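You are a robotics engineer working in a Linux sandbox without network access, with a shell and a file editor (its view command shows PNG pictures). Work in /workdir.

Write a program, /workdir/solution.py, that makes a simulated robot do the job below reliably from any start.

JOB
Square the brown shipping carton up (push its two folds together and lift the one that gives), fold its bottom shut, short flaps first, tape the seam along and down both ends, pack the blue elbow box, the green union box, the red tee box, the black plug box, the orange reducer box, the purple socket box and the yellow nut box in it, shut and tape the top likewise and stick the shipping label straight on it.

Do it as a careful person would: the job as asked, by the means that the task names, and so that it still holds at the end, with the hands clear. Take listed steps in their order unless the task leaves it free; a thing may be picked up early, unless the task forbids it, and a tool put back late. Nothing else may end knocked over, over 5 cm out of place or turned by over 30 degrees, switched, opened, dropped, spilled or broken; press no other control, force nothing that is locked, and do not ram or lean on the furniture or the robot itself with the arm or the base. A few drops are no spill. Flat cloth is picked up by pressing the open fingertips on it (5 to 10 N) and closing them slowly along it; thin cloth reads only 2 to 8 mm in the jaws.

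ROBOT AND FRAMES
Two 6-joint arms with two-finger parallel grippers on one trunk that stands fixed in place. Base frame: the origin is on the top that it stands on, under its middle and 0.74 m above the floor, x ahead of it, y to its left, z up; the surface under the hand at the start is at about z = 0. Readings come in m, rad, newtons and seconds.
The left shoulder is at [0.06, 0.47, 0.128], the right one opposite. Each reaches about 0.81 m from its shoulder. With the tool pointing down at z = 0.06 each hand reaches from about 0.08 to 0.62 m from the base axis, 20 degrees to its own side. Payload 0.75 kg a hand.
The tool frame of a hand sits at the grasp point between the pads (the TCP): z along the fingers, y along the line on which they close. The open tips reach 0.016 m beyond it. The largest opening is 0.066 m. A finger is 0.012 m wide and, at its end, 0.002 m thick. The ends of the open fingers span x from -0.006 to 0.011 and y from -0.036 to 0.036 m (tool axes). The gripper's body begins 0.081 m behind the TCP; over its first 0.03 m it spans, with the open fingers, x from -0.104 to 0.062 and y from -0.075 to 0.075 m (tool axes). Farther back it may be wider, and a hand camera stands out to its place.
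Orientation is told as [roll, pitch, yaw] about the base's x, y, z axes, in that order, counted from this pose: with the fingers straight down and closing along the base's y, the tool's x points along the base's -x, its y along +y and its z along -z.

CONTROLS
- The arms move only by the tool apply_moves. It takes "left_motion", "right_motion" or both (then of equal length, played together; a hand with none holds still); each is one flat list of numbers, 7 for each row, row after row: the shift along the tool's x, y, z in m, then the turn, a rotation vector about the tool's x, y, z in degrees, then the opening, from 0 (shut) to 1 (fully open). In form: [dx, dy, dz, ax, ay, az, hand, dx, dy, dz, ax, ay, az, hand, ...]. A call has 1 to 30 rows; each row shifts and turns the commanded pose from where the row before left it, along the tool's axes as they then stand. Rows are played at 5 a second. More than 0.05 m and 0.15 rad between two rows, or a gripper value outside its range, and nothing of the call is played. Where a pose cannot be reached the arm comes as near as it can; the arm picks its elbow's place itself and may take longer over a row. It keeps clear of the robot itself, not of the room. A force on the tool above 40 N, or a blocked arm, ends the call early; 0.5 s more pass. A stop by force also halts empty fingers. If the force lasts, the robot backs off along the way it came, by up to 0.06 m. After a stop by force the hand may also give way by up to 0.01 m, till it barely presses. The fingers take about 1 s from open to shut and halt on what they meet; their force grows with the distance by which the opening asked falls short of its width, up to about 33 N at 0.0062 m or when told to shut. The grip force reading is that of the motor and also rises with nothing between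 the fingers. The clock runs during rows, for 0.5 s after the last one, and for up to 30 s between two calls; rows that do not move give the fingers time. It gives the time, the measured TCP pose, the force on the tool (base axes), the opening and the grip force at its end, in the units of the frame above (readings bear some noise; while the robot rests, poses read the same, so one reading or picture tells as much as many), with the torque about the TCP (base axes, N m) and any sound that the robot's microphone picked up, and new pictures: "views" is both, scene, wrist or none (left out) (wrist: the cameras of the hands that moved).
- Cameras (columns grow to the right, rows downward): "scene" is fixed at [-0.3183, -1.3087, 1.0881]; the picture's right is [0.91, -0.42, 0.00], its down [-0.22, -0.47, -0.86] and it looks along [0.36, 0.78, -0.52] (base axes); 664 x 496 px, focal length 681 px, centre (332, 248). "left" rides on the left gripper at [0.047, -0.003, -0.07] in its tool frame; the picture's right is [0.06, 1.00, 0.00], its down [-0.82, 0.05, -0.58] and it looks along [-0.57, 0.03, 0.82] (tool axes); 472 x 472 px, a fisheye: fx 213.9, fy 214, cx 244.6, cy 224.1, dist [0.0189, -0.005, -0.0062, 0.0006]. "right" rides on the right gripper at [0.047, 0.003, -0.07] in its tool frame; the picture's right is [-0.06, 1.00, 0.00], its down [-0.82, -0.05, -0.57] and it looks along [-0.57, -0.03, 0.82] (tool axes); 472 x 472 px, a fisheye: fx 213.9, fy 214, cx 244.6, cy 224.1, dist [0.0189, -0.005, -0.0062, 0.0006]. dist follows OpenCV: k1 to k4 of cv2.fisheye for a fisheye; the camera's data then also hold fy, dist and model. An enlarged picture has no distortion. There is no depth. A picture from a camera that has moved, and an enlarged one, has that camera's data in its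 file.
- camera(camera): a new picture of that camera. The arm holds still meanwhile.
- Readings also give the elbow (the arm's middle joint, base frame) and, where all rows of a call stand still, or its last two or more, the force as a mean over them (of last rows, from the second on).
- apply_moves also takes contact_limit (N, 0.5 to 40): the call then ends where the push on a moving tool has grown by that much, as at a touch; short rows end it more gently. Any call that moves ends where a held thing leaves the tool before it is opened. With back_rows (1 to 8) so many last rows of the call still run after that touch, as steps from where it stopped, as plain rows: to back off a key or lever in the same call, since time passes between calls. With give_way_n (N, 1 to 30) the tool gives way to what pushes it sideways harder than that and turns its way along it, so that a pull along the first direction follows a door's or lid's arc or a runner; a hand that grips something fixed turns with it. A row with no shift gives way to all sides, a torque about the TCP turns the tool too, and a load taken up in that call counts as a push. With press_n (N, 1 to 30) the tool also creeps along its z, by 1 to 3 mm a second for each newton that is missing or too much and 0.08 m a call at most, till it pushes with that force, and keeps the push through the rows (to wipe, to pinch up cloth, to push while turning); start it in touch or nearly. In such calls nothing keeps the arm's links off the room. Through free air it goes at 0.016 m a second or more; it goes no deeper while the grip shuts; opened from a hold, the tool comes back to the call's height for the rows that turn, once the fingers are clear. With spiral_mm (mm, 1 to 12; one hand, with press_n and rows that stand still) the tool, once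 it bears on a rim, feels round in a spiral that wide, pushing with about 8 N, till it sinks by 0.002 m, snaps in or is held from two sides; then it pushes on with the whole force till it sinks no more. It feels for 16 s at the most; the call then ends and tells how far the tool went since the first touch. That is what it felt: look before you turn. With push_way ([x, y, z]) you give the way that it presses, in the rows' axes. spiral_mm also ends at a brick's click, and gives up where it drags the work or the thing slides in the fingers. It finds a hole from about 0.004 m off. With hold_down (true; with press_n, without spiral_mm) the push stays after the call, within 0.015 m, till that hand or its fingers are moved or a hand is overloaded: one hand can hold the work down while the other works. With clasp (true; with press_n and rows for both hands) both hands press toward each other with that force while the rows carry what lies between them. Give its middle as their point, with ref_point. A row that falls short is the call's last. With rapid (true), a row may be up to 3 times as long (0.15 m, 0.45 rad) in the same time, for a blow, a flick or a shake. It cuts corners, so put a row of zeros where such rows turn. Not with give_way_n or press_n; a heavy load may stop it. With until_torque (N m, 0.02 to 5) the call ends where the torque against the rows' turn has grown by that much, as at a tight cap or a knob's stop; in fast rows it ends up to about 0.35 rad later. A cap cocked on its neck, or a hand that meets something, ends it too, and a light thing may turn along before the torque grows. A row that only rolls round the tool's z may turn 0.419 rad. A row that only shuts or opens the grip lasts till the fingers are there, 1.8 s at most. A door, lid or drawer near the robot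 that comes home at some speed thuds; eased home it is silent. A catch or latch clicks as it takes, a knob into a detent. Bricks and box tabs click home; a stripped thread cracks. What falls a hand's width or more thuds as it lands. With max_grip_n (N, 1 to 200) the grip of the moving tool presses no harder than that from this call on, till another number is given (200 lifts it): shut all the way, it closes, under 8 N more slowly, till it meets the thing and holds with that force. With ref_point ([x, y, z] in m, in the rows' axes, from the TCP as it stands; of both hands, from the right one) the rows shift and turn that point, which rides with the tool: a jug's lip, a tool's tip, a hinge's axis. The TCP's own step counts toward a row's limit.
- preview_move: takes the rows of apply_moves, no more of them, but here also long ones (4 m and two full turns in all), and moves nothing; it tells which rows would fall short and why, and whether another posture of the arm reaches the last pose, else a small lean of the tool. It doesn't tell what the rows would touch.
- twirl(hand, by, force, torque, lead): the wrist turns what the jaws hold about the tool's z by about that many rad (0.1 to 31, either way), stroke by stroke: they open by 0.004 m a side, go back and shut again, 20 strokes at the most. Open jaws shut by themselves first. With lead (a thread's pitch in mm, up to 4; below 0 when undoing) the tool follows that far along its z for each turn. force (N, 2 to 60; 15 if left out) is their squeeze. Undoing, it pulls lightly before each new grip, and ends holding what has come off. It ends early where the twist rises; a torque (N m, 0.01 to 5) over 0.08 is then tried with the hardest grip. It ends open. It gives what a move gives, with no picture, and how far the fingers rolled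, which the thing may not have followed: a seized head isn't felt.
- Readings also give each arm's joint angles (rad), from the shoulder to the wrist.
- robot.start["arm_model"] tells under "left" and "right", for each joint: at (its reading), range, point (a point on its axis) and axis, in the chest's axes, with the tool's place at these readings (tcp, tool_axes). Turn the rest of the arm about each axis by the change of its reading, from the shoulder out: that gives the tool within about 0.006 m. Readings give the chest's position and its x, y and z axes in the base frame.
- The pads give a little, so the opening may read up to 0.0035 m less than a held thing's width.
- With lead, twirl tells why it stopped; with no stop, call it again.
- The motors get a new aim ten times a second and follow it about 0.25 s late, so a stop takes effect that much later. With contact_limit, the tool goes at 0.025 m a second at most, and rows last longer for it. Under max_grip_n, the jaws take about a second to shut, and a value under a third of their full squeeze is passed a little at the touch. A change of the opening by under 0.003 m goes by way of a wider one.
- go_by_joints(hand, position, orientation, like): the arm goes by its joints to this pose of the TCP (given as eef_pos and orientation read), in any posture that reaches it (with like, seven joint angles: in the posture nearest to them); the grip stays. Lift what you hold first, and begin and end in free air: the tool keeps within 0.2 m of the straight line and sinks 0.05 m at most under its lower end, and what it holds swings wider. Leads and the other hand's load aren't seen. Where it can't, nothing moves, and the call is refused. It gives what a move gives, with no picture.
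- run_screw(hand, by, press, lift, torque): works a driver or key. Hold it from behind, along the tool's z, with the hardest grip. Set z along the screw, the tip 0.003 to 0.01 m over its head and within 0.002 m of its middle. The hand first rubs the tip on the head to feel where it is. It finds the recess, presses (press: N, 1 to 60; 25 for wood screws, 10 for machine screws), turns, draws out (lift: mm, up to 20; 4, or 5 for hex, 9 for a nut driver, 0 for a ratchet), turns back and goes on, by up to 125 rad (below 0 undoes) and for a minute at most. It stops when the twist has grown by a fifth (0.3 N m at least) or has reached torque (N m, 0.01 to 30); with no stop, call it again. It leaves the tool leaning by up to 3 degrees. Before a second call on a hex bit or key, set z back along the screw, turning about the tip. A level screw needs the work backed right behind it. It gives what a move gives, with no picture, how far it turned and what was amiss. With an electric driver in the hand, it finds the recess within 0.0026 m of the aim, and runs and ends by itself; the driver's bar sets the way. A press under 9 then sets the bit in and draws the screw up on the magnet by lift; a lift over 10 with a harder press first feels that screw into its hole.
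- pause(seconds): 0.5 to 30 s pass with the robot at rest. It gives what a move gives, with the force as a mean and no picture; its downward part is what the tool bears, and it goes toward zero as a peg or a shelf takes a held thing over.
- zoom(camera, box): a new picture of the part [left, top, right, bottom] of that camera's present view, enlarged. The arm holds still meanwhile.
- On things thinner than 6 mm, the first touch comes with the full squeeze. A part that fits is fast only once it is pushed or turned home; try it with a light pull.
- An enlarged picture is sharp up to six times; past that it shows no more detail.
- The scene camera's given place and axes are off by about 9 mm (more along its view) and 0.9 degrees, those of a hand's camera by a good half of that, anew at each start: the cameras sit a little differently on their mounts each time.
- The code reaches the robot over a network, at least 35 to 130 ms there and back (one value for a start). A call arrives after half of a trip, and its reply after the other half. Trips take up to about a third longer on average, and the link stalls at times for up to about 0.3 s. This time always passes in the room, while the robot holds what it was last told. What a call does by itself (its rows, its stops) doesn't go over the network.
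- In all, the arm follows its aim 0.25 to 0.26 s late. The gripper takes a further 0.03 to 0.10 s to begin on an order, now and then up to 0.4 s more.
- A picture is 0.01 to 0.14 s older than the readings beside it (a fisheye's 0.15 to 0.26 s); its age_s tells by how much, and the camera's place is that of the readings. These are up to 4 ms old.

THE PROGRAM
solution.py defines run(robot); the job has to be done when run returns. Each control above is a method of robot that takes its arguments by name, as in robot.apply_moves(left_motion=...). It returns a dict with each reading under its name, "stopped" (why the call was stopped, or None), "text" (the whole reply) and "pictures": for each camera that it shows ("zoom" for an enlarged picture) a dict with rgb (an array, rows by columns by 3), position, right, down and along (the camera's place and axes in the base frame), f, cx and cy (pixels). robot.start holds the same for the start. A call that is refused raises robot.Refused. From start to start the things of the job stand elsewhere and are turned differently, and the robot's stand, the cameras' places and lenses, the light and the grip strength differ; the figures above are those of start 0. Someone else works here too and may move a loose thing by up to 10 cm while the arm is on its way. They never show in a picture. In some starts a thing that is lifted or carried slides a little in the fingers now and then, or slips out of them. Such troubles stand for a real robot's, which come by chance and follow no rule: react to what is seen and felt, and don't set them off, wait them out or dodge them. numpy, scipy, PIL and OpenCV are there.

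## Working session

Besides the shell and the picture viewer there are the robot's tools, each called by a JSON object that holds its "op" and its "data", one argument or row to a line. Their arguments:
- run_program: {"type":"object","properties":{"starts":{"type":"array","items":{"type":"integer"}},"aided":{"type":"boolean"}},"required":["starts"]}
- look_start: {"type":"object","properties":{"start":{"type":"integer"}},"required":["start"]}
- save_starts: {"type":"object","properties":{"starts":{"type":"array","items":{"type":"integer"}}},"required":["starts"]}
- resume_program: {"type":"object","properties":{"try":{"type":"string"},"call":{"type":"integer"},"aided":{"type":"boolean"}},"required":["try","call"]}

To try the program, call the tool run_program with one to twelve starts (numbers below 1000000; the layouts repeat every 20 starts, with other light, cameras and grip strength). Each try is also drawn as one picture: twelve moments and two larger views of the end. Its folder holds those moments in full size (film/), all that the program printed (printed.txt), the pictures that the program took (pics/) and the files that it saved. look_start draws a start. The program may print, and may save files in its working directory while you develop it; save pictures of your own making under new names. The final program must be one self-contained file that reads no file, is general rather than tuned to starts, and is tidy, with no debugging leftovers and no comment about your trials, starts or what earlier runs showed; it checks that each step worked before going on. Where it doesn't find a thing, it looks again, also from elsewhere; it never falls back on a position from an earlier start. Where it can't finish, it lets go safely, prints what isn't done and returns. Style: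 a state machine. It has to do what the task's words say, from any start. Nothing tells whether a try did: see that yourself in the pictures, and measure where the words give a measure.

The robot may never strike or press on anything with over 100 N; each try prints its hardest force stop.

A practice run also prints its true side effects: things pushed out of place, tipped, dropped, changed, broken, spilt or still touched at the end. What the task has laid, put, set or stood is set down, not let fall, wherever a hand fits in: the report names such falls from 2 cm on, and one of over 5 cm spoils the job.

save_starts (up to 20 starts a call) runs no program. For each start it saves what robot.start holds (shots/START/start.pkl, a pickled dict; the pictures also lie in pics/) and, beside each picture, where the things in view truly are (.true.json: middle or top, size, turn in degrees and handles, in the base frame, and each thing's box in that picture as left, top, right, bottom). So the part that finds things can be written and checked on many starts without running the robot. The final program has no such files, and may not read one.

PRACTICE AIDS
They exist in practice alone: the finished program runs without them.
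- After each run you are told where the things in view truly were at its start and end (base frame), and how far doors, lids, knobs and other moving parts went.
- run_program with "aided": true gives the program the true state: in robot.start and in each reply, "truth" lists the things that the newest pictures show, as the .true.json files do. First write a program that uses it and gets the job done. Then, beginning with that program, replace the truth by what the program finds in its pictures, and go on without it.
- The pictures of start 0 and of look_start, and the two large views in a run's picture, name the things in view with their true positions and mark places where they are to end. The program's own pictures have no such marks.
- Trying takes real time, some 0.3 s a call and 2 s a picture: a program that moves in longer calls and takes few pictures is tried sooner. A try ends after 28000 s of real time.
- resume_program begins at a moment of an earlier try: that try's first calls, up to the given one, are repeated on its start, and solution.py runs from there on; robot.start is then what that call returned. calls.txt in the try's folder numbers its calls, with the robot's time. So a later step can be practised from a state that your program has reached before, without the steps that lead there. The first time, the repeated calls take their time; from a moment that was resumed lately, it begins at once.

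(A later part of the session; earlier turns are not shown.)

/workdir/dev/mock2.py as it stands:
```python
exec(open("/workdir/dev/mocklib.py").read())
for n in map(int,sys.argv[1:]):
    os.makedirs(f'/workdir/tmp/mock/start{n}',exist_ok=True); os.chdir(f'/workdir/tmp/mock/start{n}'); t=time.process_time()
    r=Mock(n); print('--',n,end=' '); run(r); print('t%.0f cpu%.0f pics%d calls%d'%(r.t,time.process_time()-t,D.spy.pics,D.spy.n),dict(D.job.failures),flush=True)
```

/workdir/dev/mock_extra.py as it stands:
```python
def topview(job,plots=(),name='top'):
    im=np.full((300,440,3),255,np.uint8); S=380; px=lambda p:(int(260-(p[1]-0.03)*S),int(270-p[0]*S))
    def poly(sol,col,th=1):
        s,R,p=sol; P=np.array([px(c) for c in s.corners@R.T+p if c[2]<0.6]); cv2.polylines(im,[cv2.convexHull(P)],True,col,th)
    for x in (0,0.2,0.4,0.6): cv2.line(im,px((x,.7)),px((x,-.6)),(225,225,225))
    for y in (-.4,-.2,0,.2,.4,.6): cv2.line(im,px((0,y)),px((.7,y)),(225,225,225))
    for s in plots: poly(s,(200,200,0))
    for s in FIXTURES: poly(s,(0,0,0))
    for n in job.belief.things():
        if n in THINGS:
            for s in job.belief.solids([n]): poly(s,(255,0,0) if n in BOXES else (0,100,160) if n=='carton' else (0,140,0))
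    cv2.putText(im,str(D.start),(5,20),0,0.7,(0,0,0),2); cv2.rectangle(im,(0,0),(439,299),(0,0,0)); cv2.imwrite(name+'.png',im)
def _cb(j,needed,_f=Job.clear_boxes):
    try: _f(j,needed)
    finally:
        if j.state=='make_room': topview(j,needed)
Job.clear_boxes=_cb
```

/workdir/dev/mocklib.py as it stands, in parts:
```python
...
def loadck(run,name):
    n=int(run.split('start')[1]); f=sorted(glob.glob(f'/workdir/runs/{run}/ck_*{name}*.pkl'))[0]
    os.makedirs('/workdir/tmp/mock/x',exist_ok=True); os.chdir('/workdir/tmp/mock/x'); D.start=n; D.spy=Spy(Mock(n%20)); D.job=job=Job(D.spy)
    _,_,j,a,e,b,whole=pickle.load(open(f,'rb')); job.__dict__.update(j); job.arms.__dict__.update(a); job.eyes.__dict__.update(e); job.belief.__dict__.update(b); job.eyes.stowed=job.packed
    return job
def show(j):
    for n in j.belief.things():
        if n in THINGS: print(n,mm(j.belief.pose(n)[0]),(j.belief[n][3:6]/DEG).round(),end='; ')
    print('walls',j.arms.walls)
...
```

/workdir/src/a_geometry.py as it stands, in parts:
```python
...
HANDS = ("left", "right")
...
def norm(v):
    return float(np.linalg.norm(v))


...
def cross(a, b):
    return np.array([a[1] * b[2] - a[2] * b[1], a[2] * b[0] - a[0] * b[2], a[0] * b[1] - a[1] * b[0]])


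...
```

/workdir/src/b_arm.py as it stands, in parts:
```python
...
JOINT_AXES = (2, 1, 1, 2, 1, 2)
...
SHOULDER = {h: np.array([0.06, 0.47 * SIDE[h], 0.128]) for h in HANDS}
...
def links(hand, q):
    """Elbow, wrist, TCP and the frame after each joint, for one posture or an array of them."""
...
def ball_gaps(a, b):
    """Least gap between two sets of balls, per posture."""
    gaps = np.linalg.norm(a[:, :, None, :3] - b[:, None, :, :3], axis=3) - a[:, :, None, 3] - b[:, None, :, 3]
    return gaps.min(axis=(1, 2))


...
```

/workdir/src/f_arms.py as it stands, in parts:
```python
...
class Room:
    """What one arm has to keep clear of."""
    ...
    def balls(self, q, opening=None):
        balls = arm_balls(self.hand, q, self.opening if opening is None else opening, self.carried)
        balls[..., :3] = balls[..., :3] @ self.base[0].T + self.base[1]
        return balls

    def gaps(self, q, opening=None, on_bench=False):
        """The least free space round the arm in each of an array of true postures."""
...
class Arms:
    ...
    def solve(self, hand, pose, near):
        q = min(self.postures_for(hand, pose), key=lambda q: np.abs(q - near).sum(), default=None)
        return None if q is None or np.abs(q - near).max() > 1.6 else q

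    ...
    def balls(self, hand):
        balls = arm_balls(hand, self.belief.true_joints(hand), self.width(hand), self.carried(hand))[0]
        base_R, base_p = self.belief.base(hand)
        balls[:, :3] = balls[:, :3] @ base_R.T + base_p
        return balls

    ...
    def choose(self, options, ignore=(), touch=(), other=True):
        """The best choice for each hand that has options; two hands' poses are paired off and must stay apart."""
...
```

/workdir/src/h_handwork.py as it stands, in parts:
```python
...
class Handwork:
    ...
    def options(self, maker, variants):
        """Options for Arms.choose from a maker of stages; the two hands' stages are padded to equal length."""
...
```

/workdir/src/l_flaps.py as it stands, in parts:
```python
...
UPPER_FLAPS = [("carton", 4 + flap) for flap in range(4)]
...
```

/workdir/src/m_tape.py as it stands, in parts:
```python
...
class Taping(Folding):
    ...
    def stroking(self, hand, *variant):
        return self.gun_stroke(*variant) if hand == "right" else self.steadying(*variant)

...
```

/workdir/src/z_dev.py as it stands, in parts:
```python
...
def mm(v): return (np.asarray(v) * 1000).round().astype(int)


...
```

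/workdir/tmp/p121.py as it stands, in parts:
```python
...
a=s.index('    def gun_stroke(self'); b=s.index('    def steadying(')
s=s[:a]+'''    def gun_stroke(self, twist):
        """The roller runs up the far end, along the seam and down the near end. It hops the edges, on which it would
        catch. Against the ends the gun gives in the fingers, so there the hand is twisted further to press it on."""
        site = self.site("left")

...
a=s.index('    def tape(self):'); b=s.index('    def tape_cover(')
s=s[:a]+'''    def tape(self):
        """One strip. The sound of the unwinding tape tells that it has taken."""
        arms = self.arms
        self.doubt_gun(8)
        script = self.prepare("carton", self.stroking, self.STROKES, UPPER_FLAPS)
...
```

```bash
cd /workdir && cat src/h_handwork.py src/y_job.py src/n_turning.py
```

```text
# ---------------------------------------------------------------- what all the skills share

BENCH_MIDDLE = np.array([0.3, 0.0, 0.0])


def vantage(target, azimuth, pitch, distance, roll=0.0, opening=FULL_OPENING):
    """The pose from which a hand's camera sees a point just clear of the fingers."""
    sight = heading(azimuth, pitch)
    R = rot(sight * roll * DEG) @ frame(sight, heading(azimuth + 90)) @ turn(1, 15 * DEG)
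    return Pose(target - distance * sight - R @ CAMERA_AT["left"], R, opening)


def rolled(R, flip):
    return R @ HALF_ROLL if flip else R


class Script:
    """Named stages of poses for one or both hands."""

    def __init__(self, arms, stages, variants):
        self.arms, self.stages, self.variants = arms, stages, variants

    def run(self, *names, step=0.012, slack=None, must=True):
        """Play stages; slack is how far a hand may be held back at the end of each before it counts as jammed."""
        for name in names:
            paths = {h: stages[name] for h, stages in self.stages.items() if stages.get(name)}
            self.arms.follow(step=step, must=must, **paths)
            if slack and max(norm(self.arms.held_back(h)) for h in paths) > slack:
                raise Trouble(f"a hand jammed at '{name}'")


class Handwork:
    def __init__(self, robot):
        self.robot, self.belief = robot, Belief()
        self.arms = Arms(robot, self.belief)
        self.eyes = Eyes(robot, self.arms)

    def open_to(self, openings):
        changed = {h: opening for h, opening in openings.items()
                   if abs(opening - self.arms.opening[h]) > 0.001 and not self.belief.held_by(h)}
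        if changed:
            self.arms.grip(**changed)

    def go(self, choices):
        """Travel to the first poses of the choices. An idle arm that is in the way steps aside."""
        self.open_to({h: choice.option[1][0].opening for h, choice in choices.items()})
        pace = 0.6 if "gun" in self.belief.holder or "label" in self.belief.holder else 1.0
        goals = {h: choice.start for h, choice in choices.items()}
        for h, choice in choices.items():
            if OTHER[h] not in choices:
                room = Room(self.arms, h)
                if ball_gaps(room.balls(choice.postures, choice.openings), room.other).min() < 0.05:
                    self.rest(OTHER[h])
        try:
            self.arms.travel(pace, **goals)
        except NoPath:
            self.rest(*HANDS)
            self.arms.travel(pace, **goals)

    def rest(self, *hands):
        """Bring hands out of the way, each over its own side of the bench."""
        for h in hands:
            spots = [(0.01 * k, [Pose(np.array([x, y * SIDE[h], z]), turn(1, -lean * DEG) @ FINGERS_DOWN, self.arms.opening[h])])
                     for k, (z, x, y, lean) in enumerate(itertools.product((0.24, 0.3), (0.36, 0.3), (0.42, 0.36), (20, 45)))]
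            choice = self.arms.choose({h: spots}, other=False)[h]
            self.arms.travel(0.6 if self.belief.held_by(h) else 1.0, **{h: choice.start})

    def face(self, target, hands, attempt=0, distance=0.3, pitch=45):
        """Turn hand cameras on a point, from another side at each attempt."""
        options = {}
        for h in hands:
            bearing = azimuth_of(target - SHOULDER[h]) + (0, 30, -30, 55)[attempt % 4] * SIDE[h]
            options[h] = [(abs(aside) / 200 + abs(steeper) / 150 + abs(share - 1),
                           [vantage(target, bearing + aside, min(88, pitch + steeper), share * distance)])
                          for aside in (0, -25, 25, -55, 55) for steeper in (0, 15, -15, 35) for share in (1, 0.8, 1.2)]
        self.go(self.arms.choose(options, other=False))

    def glance(self, name, hands, guesses=()):
        """Look at a thing from where the hands are, and with the scene camera."""
        radius = 0.24 if name in ("carton", "gun") else 0.14
        views = [self.eyes.look(h) for h in hands] + [self.eyes.close_up(self.belief.pose(name)[0], radius)]
        return self.eyes.study(views, guesses=guesses)

    def inspect(self, name, hands=HANDS, guesses=(), pitch=45):
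        """Step back and look a thing over; if it does not show, look from elsewhere."""
        for attempt in range(4):
            target = self.belief.pose(name)[0]
            self.face(target + 0.3 * target[2] * Z, hands, attempt, pitch=pitch)
            match = self.glance(name, hands, guesses)
            if match.confirms(name):
                return match
            self.eyes.tumbled.add(name)
            if name != "carton" and attempt and self.search(name):
                return self.glance(name, hands)
        raise Trouble(f"the {name} is not to be seen")

    def search(self, name):
        """Look the whole bench over for a thing."""
        spots = [np.array([x, y, 0.0]) for y in (0.38, 0.15, -0.2, -0.42) for x in (0.08, 0.25, 0.48)]
        usual = self.belief.pose(name)[0] if name in self.belief else np.array([0.3, 0.35 if name in BOXES else -0.3, 0])
        if self.seen(name, "scene"):
            return True
        for spot in sorted(spots, key=lambda spot: norm(spot - usual)):
            hand = "left" if spot[1] > 0 else "right"
            hand = OTHER[hand] if self.belief.held_by(hand) else hand
            try:
                self.face(spot, [hand], pitch=60)
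            except Trouble:
                continue
            if self.seen(name, hand):
                return True
        return False

    def seen(self, name, camera):
        views = [self.eyes.look(camera)]
        return self.eyes.seek(name, views) and self.eyes.study(views).confirms(name)

    def options(self, maker, variants):
        """Options for Arms.choose from a maker of stages; the two hands' stages are padded to equal length."""
        made = {h: [(cost, maker(h, *variant), variant) for cost, *variant in variants[h]] for h in variants}
        samples = [made[h][0][1] for h in made]
        lengths = {name: max(len(stages.get(name, ())) for stages in samples) for name in max(samples, key=len)}

        def flatten(stages):
            poses = []
            for name, length in lengths.items():
                poses += stages.get(name, [])
                poses += poses[-1:] * (length - len(stages.get(name, ())))
            return poses

        return {h: [(cost, flatten(stages), variant) for cost, stages, variant in made[h]] for h in made}

    def score(self, maker, variants, ignore=(), touch=()):
        """How well the best of the variants suits the arms; -1 if none does."""
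        try:
            return min(choice.score for choice in self.arms.choose(self.options(maker, variants), ignore, touch, False).values())
        except Trouble:
            return -1

    def easiest(self, maker, alternatives, ignore=(), touch=()):
        return max(alternatives, key=lambda variants: self.score(maker, variants, ignore, touch))

    def script(self, maker, variants):
        return Script(self.arms, {h: maker(h, *variant) for h, variant in variants.items()}, variants)

    def prepare(self, name, maker, variants, ignore=(), touch=None):
        """Choose how the hands work on a thing, go to the first poses, and aim anew after a last look.

        The maker gives a hand's stages for a variant; variants lists (cost, *variant) for each hand.
        """
        for _ in range(4):
            choices = self.arms.choose(self.options(maker, variants), ignore, touch or [name], other=False)
            self.go(choices)
            self.glance(name, list(variants))
            if name in self.eyes.unsure:
                self.inspect(name, list(variants))
                continue
            script = self.script(maker, {h: choice.option[2] for h, choice in choices.items()})
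            if all(steps_between(choice.option[1][0], script.stages[h]["hover"][0], 0.02, 8 * DEG) == 1
                   for h, choice in choices.items()):
                return script
        raise Trouble(f"the {name} does not stay in one place")

    def withdraw(self, hand, distance=0.07):
        """Draw a hand back from whatever it is at, by the first way that the arm can go."""
        pose = self.arms.pose(hand)
        back = -pose.R[:, 2]
        for share, way in itertools.product((1, 0.5), (back + 0.7 * Z, Z, back)):
            try:
                return self.arms.follow(must=False, **{hand: [Pose(pose.p + share * distance * unit(way))]})
            except Trouble:
                continue
        return False

    def bear_down(self, hands, depth, least=0.012):
        """Lower fingertips that are near a surface until their aim lies this deep in it."""
        for _ in range(4):
            lacking = {h: depth - self.arms.held_back(h)[2] for h in hands}
            if max(abs(value) for value in lacking.values()) < 0.0013:
                return
            self.arms.follow(step=0.004, **{h: [Pose(self.arms.pose(h).p - np.clip(value, -least, least) * Z)]
                                            for h, value in lacking.items()})


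# ---------------------------------------------------------------- the job

class Job(Labelling):
    """A state machine: each state does one step, checks it, and names the next state."""

    TRIES = 5

    def __init__(self, robot):
        super().__init__(robot)
        self.state, self.failures, self.rounds = "survey", collections.Counter(), 0
        self.side, self.taped, self.dropped = "bottom", set(), set()
        self.packed, self.goal_place = self.eyes.stowed, WORK_PLACE
        self.gun_home = self.gun_left_at = None

    def do_survey(self):
        self.survey()
        return "make_room"

    def do_make_room(self):
        self.goal_place = self.best_place(("fold", "tape"), False, boxes=())
        self.make_room()
        return "square"

    def do_square(self):
        if self.belief["carton"][SKEW] < SQUARE_ENOUGH * DEG:
            self.square()
        return "stand_up"

    def do_stand_up(self):
        if abs(self.belief["carton"][4]) > 10 * DEG:
            self.stand_up()
        return "fold"

    def do_fold(self):
        self.rounds += 1
        if self.rounds > 14:
            raise Trouble("the flaps do not stay folded")
        if self.folded():
            self.suit_carton_to("tape")
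            return "take_gun"
        self.suit_carton_to("fold", "tape")
        self.fold_next(self.rounds)
        return "fold"

    def do_take_gun(self):
        self.pick_gun()
        return "return_gun" if self.side in self.taped else "tape"

    def do_tape(self):
        if "gun" not in self.belief.holder:
            return "take_gun"
        self.tape()
        self.taped.add(self.side)
        return "return_gun"

    def do_return_gun(self):
        if "gun" not in self.belief.holder:
            return "take_gun"
        self.put_gun_back()
        return "check_tape" if self.side in self.taped else "fold"

    def do_check_tape(self):
        if not self.tape_holds():
            self.taped.discard(self.side)
            self.eyes.sealed = False
            raise Trouble("the tape has gaps", then="fold")
        return "turn_over" if self.side == "bottom" else "take_label"

    def do_turn_over(self):
        if not self.upright():
            self.goal_place = self.best_place(("fold", "tape"), True)
            self.carry_carton((1, -1))
            return "turn_over"
        self.side, self.rounds, self.eyes.sealed = "top", 0, False
        self.eyes.floors = (0, CARTON_FLOOR, CARTON_FLOOR + BOX_SIZE[2])
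        return "splay"

    def do_splay(self):
        self.suit_carton_to("fold", "tape")
        self.bend_long(-85, SPLAYED, hold=10)
        if self.folds()[0].max() > -30:
            raise Trouble("the long flaps do not stay open")
        self.rest("right")
        return "pack"

    def do_pack(self):
        name = next((name for name in BOXES if name not in self.packed), None)
        if name is None:
            self.belief.absent.update(BOXES)
            return "fold"
        if not self.in_carton(name):
            self.pack_box(name)
        if self.in_carton(name):
            self.packed.append(name)
            self.failures.pop(self.task(), None)
        return "pack"

    def do_take_label(self):
        self.pick_label()
        return "stick_label"

    def do_stick_label(self):
        self.stick_label()
        return "finish"

    def do_finish(self):
        self.rest(*HANDS)
        self.inspect("label")
        self.rest(*HANDS)
        return "done"

    def task(self):
        return f"{self.state} ({self.side})"

    def lose(self, name):
        """A thing has fallen; it may lie anywhere, any way up."""
        hand = self.belief.holder[name]
        self.belief.let_go(name, JUST_FOUND)
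        self.belief[name][2] = min(self.belief[name][2], 0.03)
        self.dropped.add(name)
        self.eyes.unsure.add(name)
        self.eyes.tumbled.add(name)
        self.arms.grip(**{hand: FULL_OPENING})

    def recover(self):
        """Get the hands clear after trouble, and doubt what they may have pushed."""
        for h in HANDS:
            if not self.belief.held_by(h) and self.arms.width(h) > self.arms.opening[h] + 0.0015:
                self.arms.grip(**{h: self.arms.width(h) + 0.015})
        for h in HANDS:
            if Room(self.arms, h).gaps(self.arms.posture(h))[0] < 0.02:
                self.withdraw(h)
        if "carton" in self.belief:
            self.belief.loosen("carton", carton_noise(0.005, 3))
            self.eyes.unsure.add("carton")

    def step(self):
        try:
            if "carton" in self.eyes.unsure and self.state != "survey":
                self.inspect("carton", [h for h in HANDS if not self.belief.held_by(h)], self.eyes.doubts)
            self.state = getattr(self, "do_" + self.state)()
        except (Trouble, self.robot.Refused) as trouble:
            self.failures[self.task()] += 1
            print(f"{self.task()}: {trouble}")
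            if isinstance(trouble, Slipped):
                self.lose(trouble.name)
            self.recover()
            if self.failures[self.task()] >= self.TRIES:
                print("Not done:", self.state)
                self.state = "done"
            elif self.state == "tape" and "gun" in self.belief.holder:
                self.state = "return_gun"
            else:
                self.state = getattr(trouble, "then", None) or self.state

    def run(self):
        while self.state != "done":
            self.step()


def run(robot):
    Job(robot).run()
# ---------------------------------------------------------------- moving the carton between both hands

CARTON_PARTS = [("carton", part) for part in range(12)]
WORK_PLACE, TURNING_PLACE = np.array([0.33, 0.0, -62]), np.array([0.31, -0.04, 0.23])
CLASP_BELOW, CLASP_PITCH, SQUEEZE = 0.011, 44, 0.01


class Turning(Taping):
    def clasping(self, hand, flip, slant, way):
        """The open fingertips press on both end walls and carry the carton to its place, rolling it over on the way."""
        state, goal = self.belief["carton"], self.goal_place
        first, azimuth = state[:3] - CLASP_BELOW * Z * (-1 if self.upright() else 1), state[3] / DEG
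        last = np.r_[goal[:2], ON_BOTTOM + CLASP_BELOW if way else first[2]]

        def at(middle, azimuth, pitch=CLASP_PITCH, roll=0.0, gap=-SQUEEZE):
            site = Site(np.r_[middle, azimuth * DEG], hand)
            R = rot(heading(azimuth) * slant * DEG) @ site.axes(0, pitch, roll * SIDE[hand] + 180 * flip)
            return tip_pose(site.point(-END - CARD / 2 - gap - 0.006 * np.sin(pitch * DEG), 0, 0), R, FULL_OPENING)

        def toward(low, azimuth, t, share, roll):
            return at(low + t * (TURNING_PLACE - low), azimuth + t * (-85 - azimuth), share * CLASP_PITCH, roll)

        swing, turned = ((0, 1), (0.3, 1), (0.6, 1), (1, 0.9), (1, 0.45)), 180 * way
        if way:
            carry = ([toward(first + 0.09 * Z, azimuth, t, share, 0) for t, share in swing]
                     + [at(TURNING_PLACE, -85, 0, way * roll) for roll in range(0, 181, 20)]
                     + [toward(last + 0.075 * Z, goal[2], t, share, turned) for t, share in swing[::-1]])
        else:
            carry = [at(first + t * (last - first) + 0.008 * Z, azimuth + t * wrap(goal[2] - azimuth, 360)) for t in (0, 0.5, 1)]
        return {"hover": [at(first + 0.05 * Z, azimuth, gap=0.035)], "meet": [at(first, azimuth, gap=0.02)],
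                "squeeze": [at(first, azimuth)], "carry": carry, "down": [at(last - 0.004 * Z, goal[2], roll=turned)],
                "leave": [at(last, goal[2], roll=turned, gap=0.018), at(last + 0.07 * Z, goal[2], roll=turned, gap=0.035)]}

    def carry_carton(self, ways):
        """Bring the carton to its place: rolled over by one of the ways (1, -1), or as it stands (0)."""
        belief = self.belief
        ignore = CARTON_PARTS + self.packed
        variants = self.easiest(self.clasping, [dict.fromkeys(HANDS, [
            (abs(slant) / 200, flip, slant, way) for flip in (0, 1) for slant in (0, 20, -20, 35, -35, 50, -50)]) for way in ways], ignore)
        script = self.prepare("carton", self.clasping, variants, ignore)
        script.run("meet", step=0.016, slack=0.012)
        script.run("squeeze", step=0.008)
        before = belief["carton"].copy()
        after = standing_carton(self.goal_place, True, skew=np.pi - before[SKEW])
        if ways == (0,):
            after[2], after[SKEW:] = before[2], before[SKEW:]
        belief.set("carton", after, np.r_[carton_noise(0.008, 4, 1.5, [1.5] * 4, 0.2, 0.001), np.full(4, 0.01)])
        self.eyes.doubts = [before]
        for name in set(self.packed) & set(belief.things()):
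            p, R = belief.pose(name)
            moved = turn(2, after[3] - before[3])
            belief.set(name, as_state(after[:3] + moved @ (p - before[:3]), moved @ R), JUST_FOUND)
        script.run("carry", step=0.016)
        script.run("down", "leave", step=0.012)
        self.inspect("carton")

    def upright(self):
        return bool(self.belief["carton"][2] < (ON_BOTTOM + ON_FLAPS) / 2)

    def ease(self, job, place, upright):
        """The planner's score for folding or taping with the carton at a place; -1 if it cannot be done there."""
        belief = self.belief
        with belief.supposing():
            if job == "fold":
                maker, variants, folds = self.straddling, self.STRADDLES, (0, CREASED)
            else:
                maker, variants, folds = self.stroking, self.STROKES, (SPRUNG_BACK, TUCKED)
                belief["gun"][:], belief.holder["gun"] = GUN_HELD, "right"
            belief["carton"][:] = standing_carton(place, upright, *folds)
            return self.score(maker, variants, [*UPPER_FLAPS, *BOXES], ["carton"])

    def best_place(self, jobs, upright, boxes=BOXES):
        """Where the carton stands free and suits the first of the jobs, and the others too if possible."""
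        obstacles = self.obstacles() + self.belief.solids([n for n in boxes if n not in self.packed])
        outline = np.vstack([rim(2 * END, 2 * HALF, z) for z in (0.01, 0.06)]
                            + [rim(2 * END, 2 * HALF + 2 * FLAP - 0.02, 0.11)] * upright)
        ranked = []
        for place in map(np.array, itertools.product(np.arange(0.27, 0.36, 0.02), np.arange(-0.06, 0.13, 0.02), range(-74, -49, 6))):
            gap = gaps_to(placed(outline, place), obstacles).min()
            if gap > 0.01:
                ranked.append((0.1 * norm((place - WORK_PLACE) / [0.04, 0.05, 10]) + 25 * max(0, 0.03 - gap), place))
        best = np.inf, None
        for cost, place in sorted(ranked, key=lambda r: r[0])[:70]:
            for weight, job in zip((3, 1), jobs):
                if cost < best[0]:
                    cost += weight * max(0, 0.65 - self.ease(job, place, upright))
            best = min(best, (cost, place), key=lambda r: r[0])
        if best[0] > 3:
            raise Trouble("there is no room to work on the carton")
        return best[1]

    def suit_carton_to(self, *jobs):
        """Shift the carton if the first of the jobs is hard to do where it stands."""
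        place, upright = place_of(self.belief["carton"]), self.upright()
        ease = self.ease(jobs[0], place, upright)
        if ease < 0.3:
            self.goal_place = self.best_place(jobs, upright)
            if self.ease(jobs[0], self.goal_place, upright) > ease + 0.15:
                self.carry_carton((0,))
```

```bash
cd /workdir && cat dev/lg.sh; dev/lg.sh 079_start7 553 575 260
```

```text
#!/bin/bash
# lg.sh run_start from to [width] : compact log lines between call numbers
awk -v a=${2:-0} -v b=${3:-99999} '{n=substr($1,2)+0; if(n>=a&&n<=b)print}' /workdir/runs/$1/log.txt | sed -e 's/TRUE None yawNone tiltNone aNone//; s/TRUE None/T/; s/TRUE/T/; s/yawNone tiltNone//; s/aNone//; s/  */ /g; s/\[ /[/g; s/hardest press of base, trunk or arm so far/HP/; s/the readings are from after the stop//g; s/the commanded pose is now the measured one//g' | grep -v "apply_moves stops so far: [0-9]* *$" | cut -c1-${4:-170}
#553 t992 lift r[-1 0 1] w22 T [333 -1 52] yaw-63.0 tilt90 a90 bT52 fT52 lB90 lT87
#553 t992 ===== tape cpu 59 pics 126 real 1322
#553 t992 go l 0.89 [0, 0, -35, 45] q[-1. 0.3 1.3 -0. 1. 0.1] r 0.93 [14] q[0.8 -0.1 2.2 0.3 -1. -0.3]
#558 t1004 look rls 3.8s car 240/260 gun 114/169[,1,0,-1] 
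#558 t1004 carton [333 -1 52] [-62 0 1] sk90 up[51 78 52 87] | T [333 -1 52] yaw-63.0 tilt90 a90 bT52 fT52 lT87 rT87
#559 t1011 hold roller[169 4 60] rot[0 0 0] l[0 0 10] w40 T [333 -1 52] yaw-63.0 tilt90 a90 bT90 fT90 lT90 rT90
#560 t1013 lower roller[142 -2 -40] rot[0 -9 1] r[2 0 -1] w22 T [333 -1 52] yaw-63.0 tilt90 a90 bT90 fT90 lT90 rT90
#561 t1014 touch roller[127 0 -39] rot[0 -10 0] r[4 -2 -2] w22 T [333 -1 52] yaw-63.0 tilt90 a90 bT90 fT90 lT90 rT90
#562 t1015 apply_moves heard: rip
#562 t1015 stick roller[127 2 -40] rot[1 -8 -2] r[6 -5 -2] w23 T [333 -1 52] yaw-63.0 tilt90 a90 bT90 fT90 lT90 rT90
#563 t1018 apply_moves heard: rip
#563 t1018 climb roller[115 9 22] rot[3 -4 0] r[2 0 -3] w22 T [333 -1 52] yaw-63.0 tilt90 a90 bT90 fT90 lT90 rT90
#564 t1020 apply_moves heard: rip, rip
#564 t1020 edge roller[75 8 13] rot[5 0 0] r[1 -3 11] w22 T [333 -1 52] yaw-63.0 tilt90 a90 bT90 fT90 lT90 rT90
#565 t1022 aside roller[74 8 12] rot[5 0 0] l[2 3 -2] w0 T yaw-63.0 tilt90 bT90 fB90 fT90 lT90 rT90
#566 t1027 apply_moves heard: rip, rip, rip
#566 t1027 along roller[-79 9 13] rot[5 1 -1] r[3 -4 11] w22 T yaw-63.0 tilt90 bT90 fB90 fT90 lT90 rT90
#567 t1030 anchor roller[-83 2 12] rot[3 1 0] l[4 -1 18] w0 T yaw-63.0 tilt90 bT90 fB90 fT90 lT90 rT90
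#568 t1033 apply_moves heard: rip
#568 t1033 over roller[-116 -3 5] rot[1 -19 0] r[3 -1 5] w22 T yaw-63.0 tilt90 bT90 fB90 fT90 lT90 rT90
#569 t1036 tilt roller[-150 -5 -9] rot[-2 -36 1] r[1 2 -9] w22 T yaw-63.0 tilt90 bT90 fB90 fT90 lT90 rT90
#570 t1039 apply_moves STOP stopped in row 10 (right hand): the force on the tool passed its limit at 40 N ();  stopped in row 10 (right hand): the force on the tool passed its limit at 40 N (); 
#570 t1039 TROUBLE follow:1269 < run:1585 < script_run:3221 < tape:2650 < do_tape:2979 :: a move was stopped: stopped in row 10 (right hand): the force on the tool passed its limit at 40 N (); 
#571 t1040 meet roller[-134 -3 -41] rot[-3 -52 3] l[4 3 29] w0 T yaw-63.0 tilt90 a90 bT90 fT90 lT90 rT90
#572 t1041 apply_moves STOP stopped in row 3 (right hand): the force on the tool passed its limit at 40 N ();  stopped in row 3 (right hand): the force on the tool passed its limit at 40 N (); 
#572 t1041 meet roller[-130 -20 -63] rot[-5 -54 4] r[0 0 0] w22 T yaw-63.0 tilt90 a90 bT90 fT90 lT90 rT90
#572 t1041 ===== return_gun cpu 64 pics 129 real 1445
#572 t1041 go l 0.97 q[-1. -0.2 1.8 -0. 1. 0. ]
#574 t1046 apply_moves STOP stopped in row 7 (right hand): the arm was blocked;  heard: snap / stopped in row 7 (right hand): the arm was blocked; 
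#575 t1047 apply_moves STOP stopped in row 4 (right hand): the force on the tool passed its limit at 40 N ();  stopped in row 4 (right hand): the force on the tool passed its limit at 40 N (); 
#575 t1047 TROUBLE run_plan:1330 < <genexpr>:1312 < travel:1312 < rest:1624 < go:1611 < face:1634 < inspect:1646 :: an arm met something on its way
```

```bash
cd /workdir && ls runs/079_start7/film runs/079_start7/looks | tail -40; sed -n 565,578p runs/079_start7/calls.txt | cut -c1-400; cat src/z_dev.py | head -120
```

```text
503.pkl
503_l.jpg
503_r.jpg
503_s.jpg
514.pkl
514_l.jpg
514_r.jpg
514_s.jpg
519.pkl
519_l.jpg
519_r.jpg
519_s.jpg
528.pkl
528_l.jpg
528_r.jpg
528_s.jpg
533.pkl
533_l.jpg
533_r.jpg
533_s.jpg
542.pkl
542_l.jpg
542_r.jpg
542_s.jpg
545.pkl
545_r.jpg
545_s.jpg
549.pkl
549_r.jpg
549_s.jpg
558.pkl
558_l.jpg
558_r.jpg
558_s.jpg
581.pkl
581_l.jpg
581_s.jpg
588.pkl
588_l.jpg
588_s.jpg
565 1022.4 s apply_moves
566 1027.0 s apply_moves
567 1029.7 s apply_moves
568 1033.1 s apply_moves
569 1036.2 s apply_moves
570 1038.8 s apply_moves
571 1040.2 s apply_moves
572 1041.3 s apply_moves
573 1043.5 s apply_moves
574 1045.6 s apply_moves
575 1046.8 s apply_moves
576 1048.1 s apply_moves
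577 1051.4 s apply_moves
578 1052.1 s go_by_joints


# ================================================================ development hooks (not in the final program)
import json, os, pickle, re, time, traceback, copyreg
from scipy.optimize import least_squares
np.set_printoptions(precision=3, suppress=True, linewidth=250)
PRE = 'brown shipping carton'


class Spy:
    def __init__(s, robot):
        s.r = robot; s.start = robot.start; s.Refused = robot.Refused; s.truth = {}; s.base = 0; s.t = robot.start.get('time_s', 0); s.n = 0; s.note(robot.start); s.pics = 0
    def note(s, r):
        for t in r.get('truth') or []: s.truth[t['name']] = dict(t, n=s.n)
        s.t = r.get('time_s', s.t)
    def __getattr__(s, k):
        f = getattr(s.r, k)
        def g(**a):
            s.n += 1
            try: r = f(**a)
            except s.Refused as e: say('REFUSED', k, str(e)[:200]); raise
            s.note(r); s.pics += k in ('camera', 'zoom')
            extra = [l for l in (r.get('text') or '').split('\n') if l and not l.startswith(('left', 'right', 'chest', 'time', 'stops so far', 'hardest press'))] if k not in ('camera', 'zoom') else []
            if r.get('stopped') or extra: say('   ', k, 'STOP' if r.get('stopped') else '', r.get('stopped') or '', ' / '.join(extra)[:260])
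            return r
        return g


class D:
    spy = job = log = None; cfg = {}; looks = 0; start = 0


def say(*a):
    if D.log is None: return
    print('#%d t%.0f' % (D.spy.n, D.spy.t), *a, file=D.log, flush=True)


def mm(v): return (np.asarray(v) * 1000).round().astype(int)


def true_name(n):
    if n in BOXES: return next((k for k in D.spy.truth if k.startswith(n) and k.endswith('box')), None)
    return {'gun': 'red tape gun', 'feeder': 'label feeder', 'label': 'shipping label'}.get(n)


def carton_truth(since):
    T = {n: t for n, t in D.spy.truth.items() if n.startswith(PRE) and t['n'] >= since}; a = None; fl = []
    for n, t in sorted(T.items()):
        if n.endswith('wall'): a = 180 - t['now'] if 'back' in n else t['now']
        if n.endswith('flap') and abs(t['now']) > 1.5: fl.append('%s%s%d' % (n[22], n.split()[4][0].upper(), round(t['now'])))
    c = T.get(PRE); w = {n.split()[3]: np.array(t['centre']) for n, t in T.items() if n.endswith('wall')}
    if c: w['front'] = np.array(c['centre'])
    mid = (w['front'] + w['back']) / 2 if 'front' in w and 'back' in w else (w['left'] + w['right']) / 2 if 'left' in w and 'right' in w else None
    return 'TRUE %s yaw%s tilt%s a%s %s' % (None if mid is None else mm(mid), c and c['yaw'], c and c['tilt'], a and round(a), ' '.join(fl))


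def carton_text(b):
    c = b['carton']; return 'carton %s %s sk%.0f up%s' % (mm(c[:3]), (c[3:6] / DEG).round().astype(int), c[6] / DEG, (c[7:11] / DEG).round().astype(int))


def draw(view, match, path):
    im = np.clip(view.rgb * 205, 0, 255).astype('u1'); k = 0
    for o in getattr(match, 'outlines', []):
        n = len(o.point)
        if o.view is view:
            for u, a, c in zip(view.pixels(o.point), match.matched[k:k + n], match.counted[k:k + n]):
                cv2.circle(im, tuple((u * 16).astype(int)), 17, (0, 255, 0) if a else (255, 0, 0) if c else (255, 0, 255), -1, cv2.LINE_AA, 4)
        k += n
    cv2.putText(im, os.path.basename(path)[:-4], (4, 16), 0, 0.55, (255, 255, 0), 2)
    cv2.imwrite(path, im[..., ::-1], [cv2.IMWRITE_JPEG_QUALITY, 88])


def wrap_method(cls, name, after=None, before=None):
    f = getattr(cls, name)
    def g(self, *a, **k):
        ctx = before(self, *a, **k) if before else None
        r = f(self, *a, **k)
        if after: after(self, r, ctx, *a, **k)
        return r
    setattr(cls, name, g)


def before_study(e, views, *a, **k):
    D.looks += 1
    if D.cfg.get('save', 1):
        os.makedirs('looks', exist_ok=True)
        pickle.dump((e.belief.__dict__, [(v.camera, v.packed, v.balls, v.white) for v in views], a, k, (e.tumbled, e.unsure, e.doubts, e.stowed, e.floors), D.spy.truth), open('looks/%03d.pkl' % D.spy.n, 'wb'))
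    return time.process_time()


def after_study(e, m, t0, views, *a, **k):
    b = e.belief; since = D.spy.n - len(views) + 1; out = []
    for n in b.things():
        s, g = m.tally(n)
        if s >= 8 or g >= 8:
            t = D.spy.truth.get(true_name(n)); err = ''
            if t and t['n'] >= since and n != 'feeder':
                d = b.pose(n)[0] - t['centre']
                if norm(d) > 0.012 or n in b.holder: err = str(mm(d)).replace(' ', ',').replace(',,', ',').replace(',,', ',')
            if err or g < 0.7 * s or n == 'carton': out.append('%s %d/%d%s' % (n[:3] if n in THINGS else n[0] + 'f', g, s, err))
    say('look', ''.join(v.camera[0] for v in views), '%.1fs' % (time.process_time() - t0), ' '.join(out), 'UNSURE %s' % sorted(e.unsure) if e.unsure else '')
    if m.tally('carton')[0] > 40 and D.job.state not in ('survey', 'pack') and len(views) > 1: say('     ', carton_text(b), '|', carton_truth(since))
    if D.cfg.get('save', 1):
        for v in views: draw(v, m, 'looks/%03d_%s.jpg' % (D.spy.n, v.camera[0]))


def after_view(e, v, ctx, camera, picture):
    v.packed = dict(picture, rgb=cv2.imencode('.png', picture['rgb'], [cv2.IMWRITE_PNG_COMPRESSION, 1])[1])


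def roller_text():
    t = D.spy.truth.get('red tape gun'); b = D.job.belief
    if D.job.state != 'tape' or not t or t['n'] < D.spy.n or 'gun' not in b.holder: return ''
    Gexp = b.pose('gun')[1]; h = np.array(t['handles'][0]) - t['centre']
    def res(w):
        G = rot(w) @ Gexp
        return [*((G @ [-0.093, -0.017, 0] - h) / 0.0005), (np.degrees(np.arccos(G[2, 2])) - t['tilt']) / 0.3, (np.abs(G[2]) @ t['size'] - (t['foot_top_z'][1] - t['foot_top_z'][0])) / 0.0005, *(w / 0.3), w @ Gexp[:, 0] / 0.02]
    G = rot(least_squares(res, np.zeros(3)).x) @ Gexp; P = t['centre'] + G @ ROLLER
    w = {n.split()[3]: np.array(x['centre']) for n, x in D.spy.truth.items() if n.endswith('wall') and x['n'] >= D.spy.n}; c = D.spy.truth.get(PRE)
    if c and c['n'] >= D.spy.n: w['front'] = np.array(c['centre'])
```

```bash
cd /workdir && sed -n 120,190p src/z_dev.py; cat > tmp/t1.py <<'E'
exec(open('/workdir/dev/mocklib.py').read())
j=loadck('079_start7','553_tape'); a=j.arms; show(j)
ch=a.choose(j.options(j.stroking,j.STROKES),UPPER_FLAPS,['carton'],other=False)
print({h:c.option[2] for h,c in ch.items()})
st={h:j.stroking(h,*ch[h].option[2]) for h in HANDS}
q={h:ch[h].start for h in HANDS}; rooms={h:Room(a,h,UPPER_FLAPS,['carton'],other=False) for h in HANDS}
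for name in st['right']:
    for p in st['left'].get(name,[]): q['left']=a.solve('left',p,q['left'])
    for p in st['right'][name]:
        q['right']=a.solve('right',p,q['right']); Q=q['right']
        e,w,t,fr=links('right',Q)
        piv=[SHOULDER['right']]*2+[e,w,w,w]; J=np.array([np.r_[cross(fr[k][:,JOINT_AXES[k]],t-piv[k]),fr[k][:,JOINT_AXES[k]]] for k in range(6)]).T
        Ji=np.linalg.inv(J.T)
        bl=rooms['left'].balls(q['left'][None],0.0); br=rooms['right'].balls(Q[None],0.022)
        print(name,Q.round(2),'tcp',mm(t),'wrist',mm(w),'elb',mm(e),'gap',mm(rooms['right'].gaps(Q[None],0.022,True)),'arms',mm(ball_gaps(bl,br)),'F/Nm',np.linalg.norm(Ji[:3],axis=0).round(1))
E
python3 tmp/t1.py
```

```text
    if c and c['n'] >= D.spy.n: w['front'] = np.array(c['centre'])
    mid = (w['front'] + w['back']) / 2 if 'front' in w and 'back' in w else (w['left'] + w['right']) / 2 if 'left' in w and 'right' in w else b['carton'][:3]
    R = turn(2, b['carton'][3]); return 'roller%s rot%s' % (mm((P - mid) @ R - 0.0527 * Z), (rotvec(R.T @ G @ GUN_UPRIGHT.T) / DEG).round().astype(int))


def after_follow(a, r, ctx, *args, **k):
    hs = [h for h in HANDS if h in k]
    say('  ', getattr(D, 'stage', ''), roller_text(), ' '.join('%s%s w%.0f' % (h[0], mm(a.held_back(h)), a.width(h) * 1000) for h in hs), carton_truth(D.spy.n) if D.cfg.get('truth') else '')


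def script_run(self, *names, _run=Script.run, **k):
    for n in names:
        D.stage = n; _run(self, n, **k); D.stage = ''
        if n in D.cfg.get('snap', ()): snap(n)


def snap(tag, camera='scene', at=None, radius=0.22):
    e = D.job.eyes; v = e.close_up(D.job.belief.pose('carton')[0] + 0.03 * Z if at is None else at, radius, camera); os.makedirs('looks', exist_ok=True)
    draw(v, None, 'looks/%03d_%s.jpg' % (D.spy.n, tag.replace(' ', '_'))); say('      snap', tag, carton_truth(D.spy.n))


def job_step(self, _step=Job.step):
    say('=====', self.state, 'cpu %.0f pics %d real %.0f' % (time.process_time(), D.spy.pics, time.time() - D.t0))
    if self.state in D.cfg.get('stop', ()): self.state = 'done'; return
    _step(self)
    checkpoint(self)


def checkpoint(job):
    own = lambda o: {k: v for k, v in o.__dict__.items() if k not in ('robot', 'belief', 'arms', 'eyes', 'whole', 'keep_out')}
    whole = {c: (v.packed, v.white) for c, v in job.eyes.whole.items()}
    pickle.dump((D.spy.n, D.spy.t, own(job), own(job.arms), own(job.eyes), job.belief.__dict__, whole), open('ck_%03d_%s.pkl' % (D.spy.n, job.state), 'wb'))


def unpack(p): return dict(p, rgb=cv2.imdecode(p['rgb'], 1))


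def run(robot):
    m = re.search(r'start(\d+)', os.getcwd()); D.start = int(m.group(1)) if m else getattr(robot, 'number', 0); D.t0 = time.time()
    D.cfg = json.load(open('/workdir/tmp/cfg.json')); D.log = open('log.txt', 'w'); D.spy = spy = Spy(robot)
    if not hasattr(D, 'wrapped'):
        D.wrapped = 1
        if type(robot).__name__ != 'Mock': wrap_method(Eyes, 'study', after_study, before_study); wrap_method(Eyes, 'view', after_view)
        wrap_method(Eyes, 'seek', lambda e, r, c, n, v: r and say('   found', n, mm(e.belief[n][:3]), (e.belief[n][3:6] / DEG).round()))
        wrap_method(Arms, 'follow', after_follow)
        wrap_method(Taping, 'tape_cover', lambda j, r, *a: say('   cover', np.round(r, 2)))
        wrap_method(Handwork, 'go', before=lambda j, ch: say('  go', ' '.join('%s %.2f %s q%s' % (h[0], c.score, str([np.round(x, 2).tolist() if isinstance(x, (float, np.ndarray)) else x for x in c.option[2]]) if len(c.option) > 2 else '', c.start.round(1)) for h, c in ch.items())))
        wrap_method(Job, 'recover', before=lambda j: say('TROUBLE', ' < '.join('%s:%d' % (f.name, f.lineno) for f in traceback.extract_tb(__import__('sys').exc_info()[2])[::-1] if f.name not in ('g', 'step')), '::', __import__('sys').exc_info()[1]))
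        wrap_method(Surveying, 'find_side_wall', lambda j, *a: say('   wall', j.arms.walls))
        wrap_method(Turning, 'best_place', lambda j, r, c, jobs, up, **k: say('   place', jobs, r, [round(j.ease(x, r, up), 2) for x in jobs]))
        Script.run = script_run; Job.step = job_step
        exec(open('/workdir/dev/extra.py').read(), globals())
    resumed = robot.start.get('time_s', 1) > 0
    if resumed:
        spy.n, spy.t, j, a, e, b, whole = pickle.load(open('/workdir/tmp/resume_%d.pkl' % D.start, 'rb')); spy.start = a['reply']
    D.job = job = Job(spy)
    if resumed:
        job.__dict__.update(j); job.arms.__dict__.update(a); job.eyes.__dict__.update(e); job.belief.__dict__.update(b); job.failures.clear(); job.eyes.__dict__.setdefault('sealed', False); job.eyes.stowed = job.packed
        for c, (p, w) in whole.items():
            v = job.eyes.whole[c] = View(unpack(p), c, job.belief, np.zeros((0, 4)), w); v.packed = p
            if c != 'scene': v.in_tool = CAMERA_AXES[c]
        job.state = D.cfg.get('state', job.state)
    try: job.run()
    except Exception as x: say('CRASH', repr(x)[:200], ' < '.join('%s:%s:%d' % (os.path.basename(f.filename)[:3], f.name, f.lineno) for f in traceback.extract_tb(x.__traceback__)[::-1])); print('CRASH', repr(x)[:200])
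    say('END cpu %.0f pics %d real %.0f' % (time.process_time(), spy.pics, time.time() - D.t0), dict(job.failures))
carton [333  -1  53] [-62.  -0.   1.]; gun [ 380 -424  212] [  0. 180.  25.]; feeder [ 241 -228   38] [-85.   0.   0.]; leaflet [502 -48   1] [-9.  0. 30.]; walls [0.665 0.641]
{'left': [0, 0, -35, 45], 'right': [14]}
hover [ 0.78 -0.11  2.18  0.33 -0.98 -0.32] tcp [ 426 -179  373] wrist [ 266 -264  289] elb [  80 -450  433] gap [97] arms [119] F/Nm [3.4 3.6 4.  3.7 3.6 3.7]
lower [ 0.87  0.04  2.23  0.35 -1.18 -0.37] tcp [ 410 -150  315] wrist [ 253 -240  231] elb [ 106 -415  425] gap [89] arms [95] F/Nm [3.3 3.7 3.9 3.2 3.6 2.9]
lower [ 0.92  0.19  2.26  0.35 -1.35 -0.39] tcp [ 399 -130  264] wrist [ 245 -225  181] elb [ 129 -378  411] gap [63] arms [73] F/Nm [3.3 3.7 3.8 3.  3.6 2.4]
touch [ 0.98  0.21  2.22  0.4  -1.35 -0.44] tcp [ 390 -111  264] wrist [ 235 -206  181] elb [ 127 -369  409] gap [63] arms [53] F/Nm [3.2 3.6 3.9 2.8 3.5 2.4]
stick [ 1.04  0.24  2.18  0.55 -1.39 -0.27] tcp [ 390 -111  264] wrist [ 225 -188  180] elb [ 125 -359  406] gap [62] arms [48] F/Nm [3.1 3.6 3.9 2.6 3.3 2.6]
climb [ 1.05  0.23  2.17  0.58 -1.38 -0.25] tcp [ 390 -111  268] wrist [ 223 -184  185] elb [ 123 -360  406] gap [67] arms [47] F/Nm [3.  3.6 4.  2.6 3.2 2.7]
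climb [ 1.05  0.14  2.14  0.6  -1.28 -0.32] tcp [ 390 -111  305] wrist [ 223 -184  222] elb [ 110 -382  417] gap [83] arms [48] F/Nm [3.  3.5 4.  2.6 3.2 2.9]
climb [ 0.97  0.05  2.16  0.46 -1.16 -0.46] tcp [ 395 -121  328] wrist [ 237 -210  245] elb [ 102 -408  425] gap [90] arms [72] F/Nm [3.2 3.5 4.  3.  3.4 3. ]
edge [ 1.01  0.07  2.14  0.51 -1.18 -0.45] tcp [ 391 -114  328] wrist [ 231 -199  244] elb [ 103 -402  423] gap [89] arms [60] F/Nm [3.1 3.5 4.  2.9 3.4 3. ]
edge [ 1.03  0.11  2.19  0.51 -1.27 -0.41] tcp [ 385 -114  303] wrist [ 224 -199  219] elb [ 108 -390  419] gap [86] arms [57] F/Nm [3.2 3.6 3.9 2.8 3.4 2.8]
edge [ 1.07  0.14  2.15  0.55 -1.27 -0.45] tcp [376 -98 303] wrist [ 216 -183  219] elb [ 108 -381  417] gap [85] arms [43] F/Nm [3.1 3.5 4.  2.7 3.3 2.8]
along [ 1.38  0.42  1.71  0.82 -1.3  -0.75] tcp [304  39 303] wrist [143 -46 219] elb [  94 -296  377] gap [84] arms [41] F/Nm [2.3 3.3 4.8 1.7 2.7 2.9]
over [ 1.44  0.53  1.51  0.83 -1.21 -1.04] tcp [273  97 305] wrist [121  -3 223] elb [  86 -269  357] gap [88] arms [11] F/Nm [2.1 3.4 5.4 1.7 2.7 3. ]
over [ 1.47  0.6   1.38  0.84 -1.16 -1.19] tcp [256 128 303] wrist [108  21 224] elb [  81 -253  343] gap [79] arms [13] F/Nm [2.  3.5 5.9 1.8 2.8 3.2]
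tilt [ 1.49  0.69  1.22  0.87 -1.07 -1.38] tcp [243 166 300] wrist [100  48 224] elb [  78 -235  322] gap [74] arms [19] F/Nm [1.9 3.8 6.7 2.1 2.9 3.7]
tilt [ 1.53  0.8   1.02  0.92 -0.96 -1.64] tcp [222 206 287] wrist [ 85  78 219] elb [  72 -213  293] gap [61] arms [15] F/Nm [1.8 4.5 8.3 2.8 3.1 4.6]
meet [ 1.55  0.91  0.87  1.   -0.84 -1.97] tcp [203 241 253] wrist [ 74  97 201] elb [  67 -196  264] gap [47] arms [14] F/Nm [ 1.8  5.3 10.   4.2  3.3  6.2]
meet [ 1.53  0.84  1.01  0.93 -0.87 -1.88] tcp [212 225 250] wrist [ 83  81 198] elb [  71 -206  283] gap [54] arms [16] F/Nm [1.8 4.5 8.3 3.4 3.1 5. ]
down [ 1.52  0.77  1.07  1.02 -0.74 -2.23] tcp [212 225 250] wrist [ 89  70 221] elb [  73 -219  302] gap [65] arms [15] F/Nm [1.8 4.3 7.8 4.3 2.7 5.7]
down [ 1.52  0.81  1.11  0.95 -0.78 -2.14] tcp [211 225 218] wrist [ 89  70 189] elb [  74 -212  291] gap [58] arms [23] F/Nm [1.8 4.1 7.5 3.8 2.8 5.1]
off [ 1.54  0.88  0.97  0.97 -0.83 -2.01] tcp [206 235 234] wrist [ 80  87 191] elb [  70 -201  274] gap [50] arms [33] F/Nm [1.8 4.7 8.7 3.9 3.1 5.5]
tear [ 1.51  0.69  1.04  0.96 -0.98 -1.54] tcp [236 179 348] wrist [ 93  62 272] elb [  75 -233  321] gap [80] arms [44] F/Nm [1.9 4.4 8.  2.6 3.  4.6]
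tear [ 1.42  0.42  1.38  0.92 -1.08 -1.14] tcp [286  86 395] wrist [130  -6 312] elb [  86 -296  378] gap [93] arms [24] F/Nm [2.1 3.5 5.9 1.9 2.7 3.5]
leave [ 1.33  0.25  1.6   0.87 -1.09 -0.94] tcp [319  24 403] wrist [158 -61 319] elb [  91 -341  404] gap [92] arms [38] F/Nm [2.4 3.3 5.1 2.  2.8 3.3]
```

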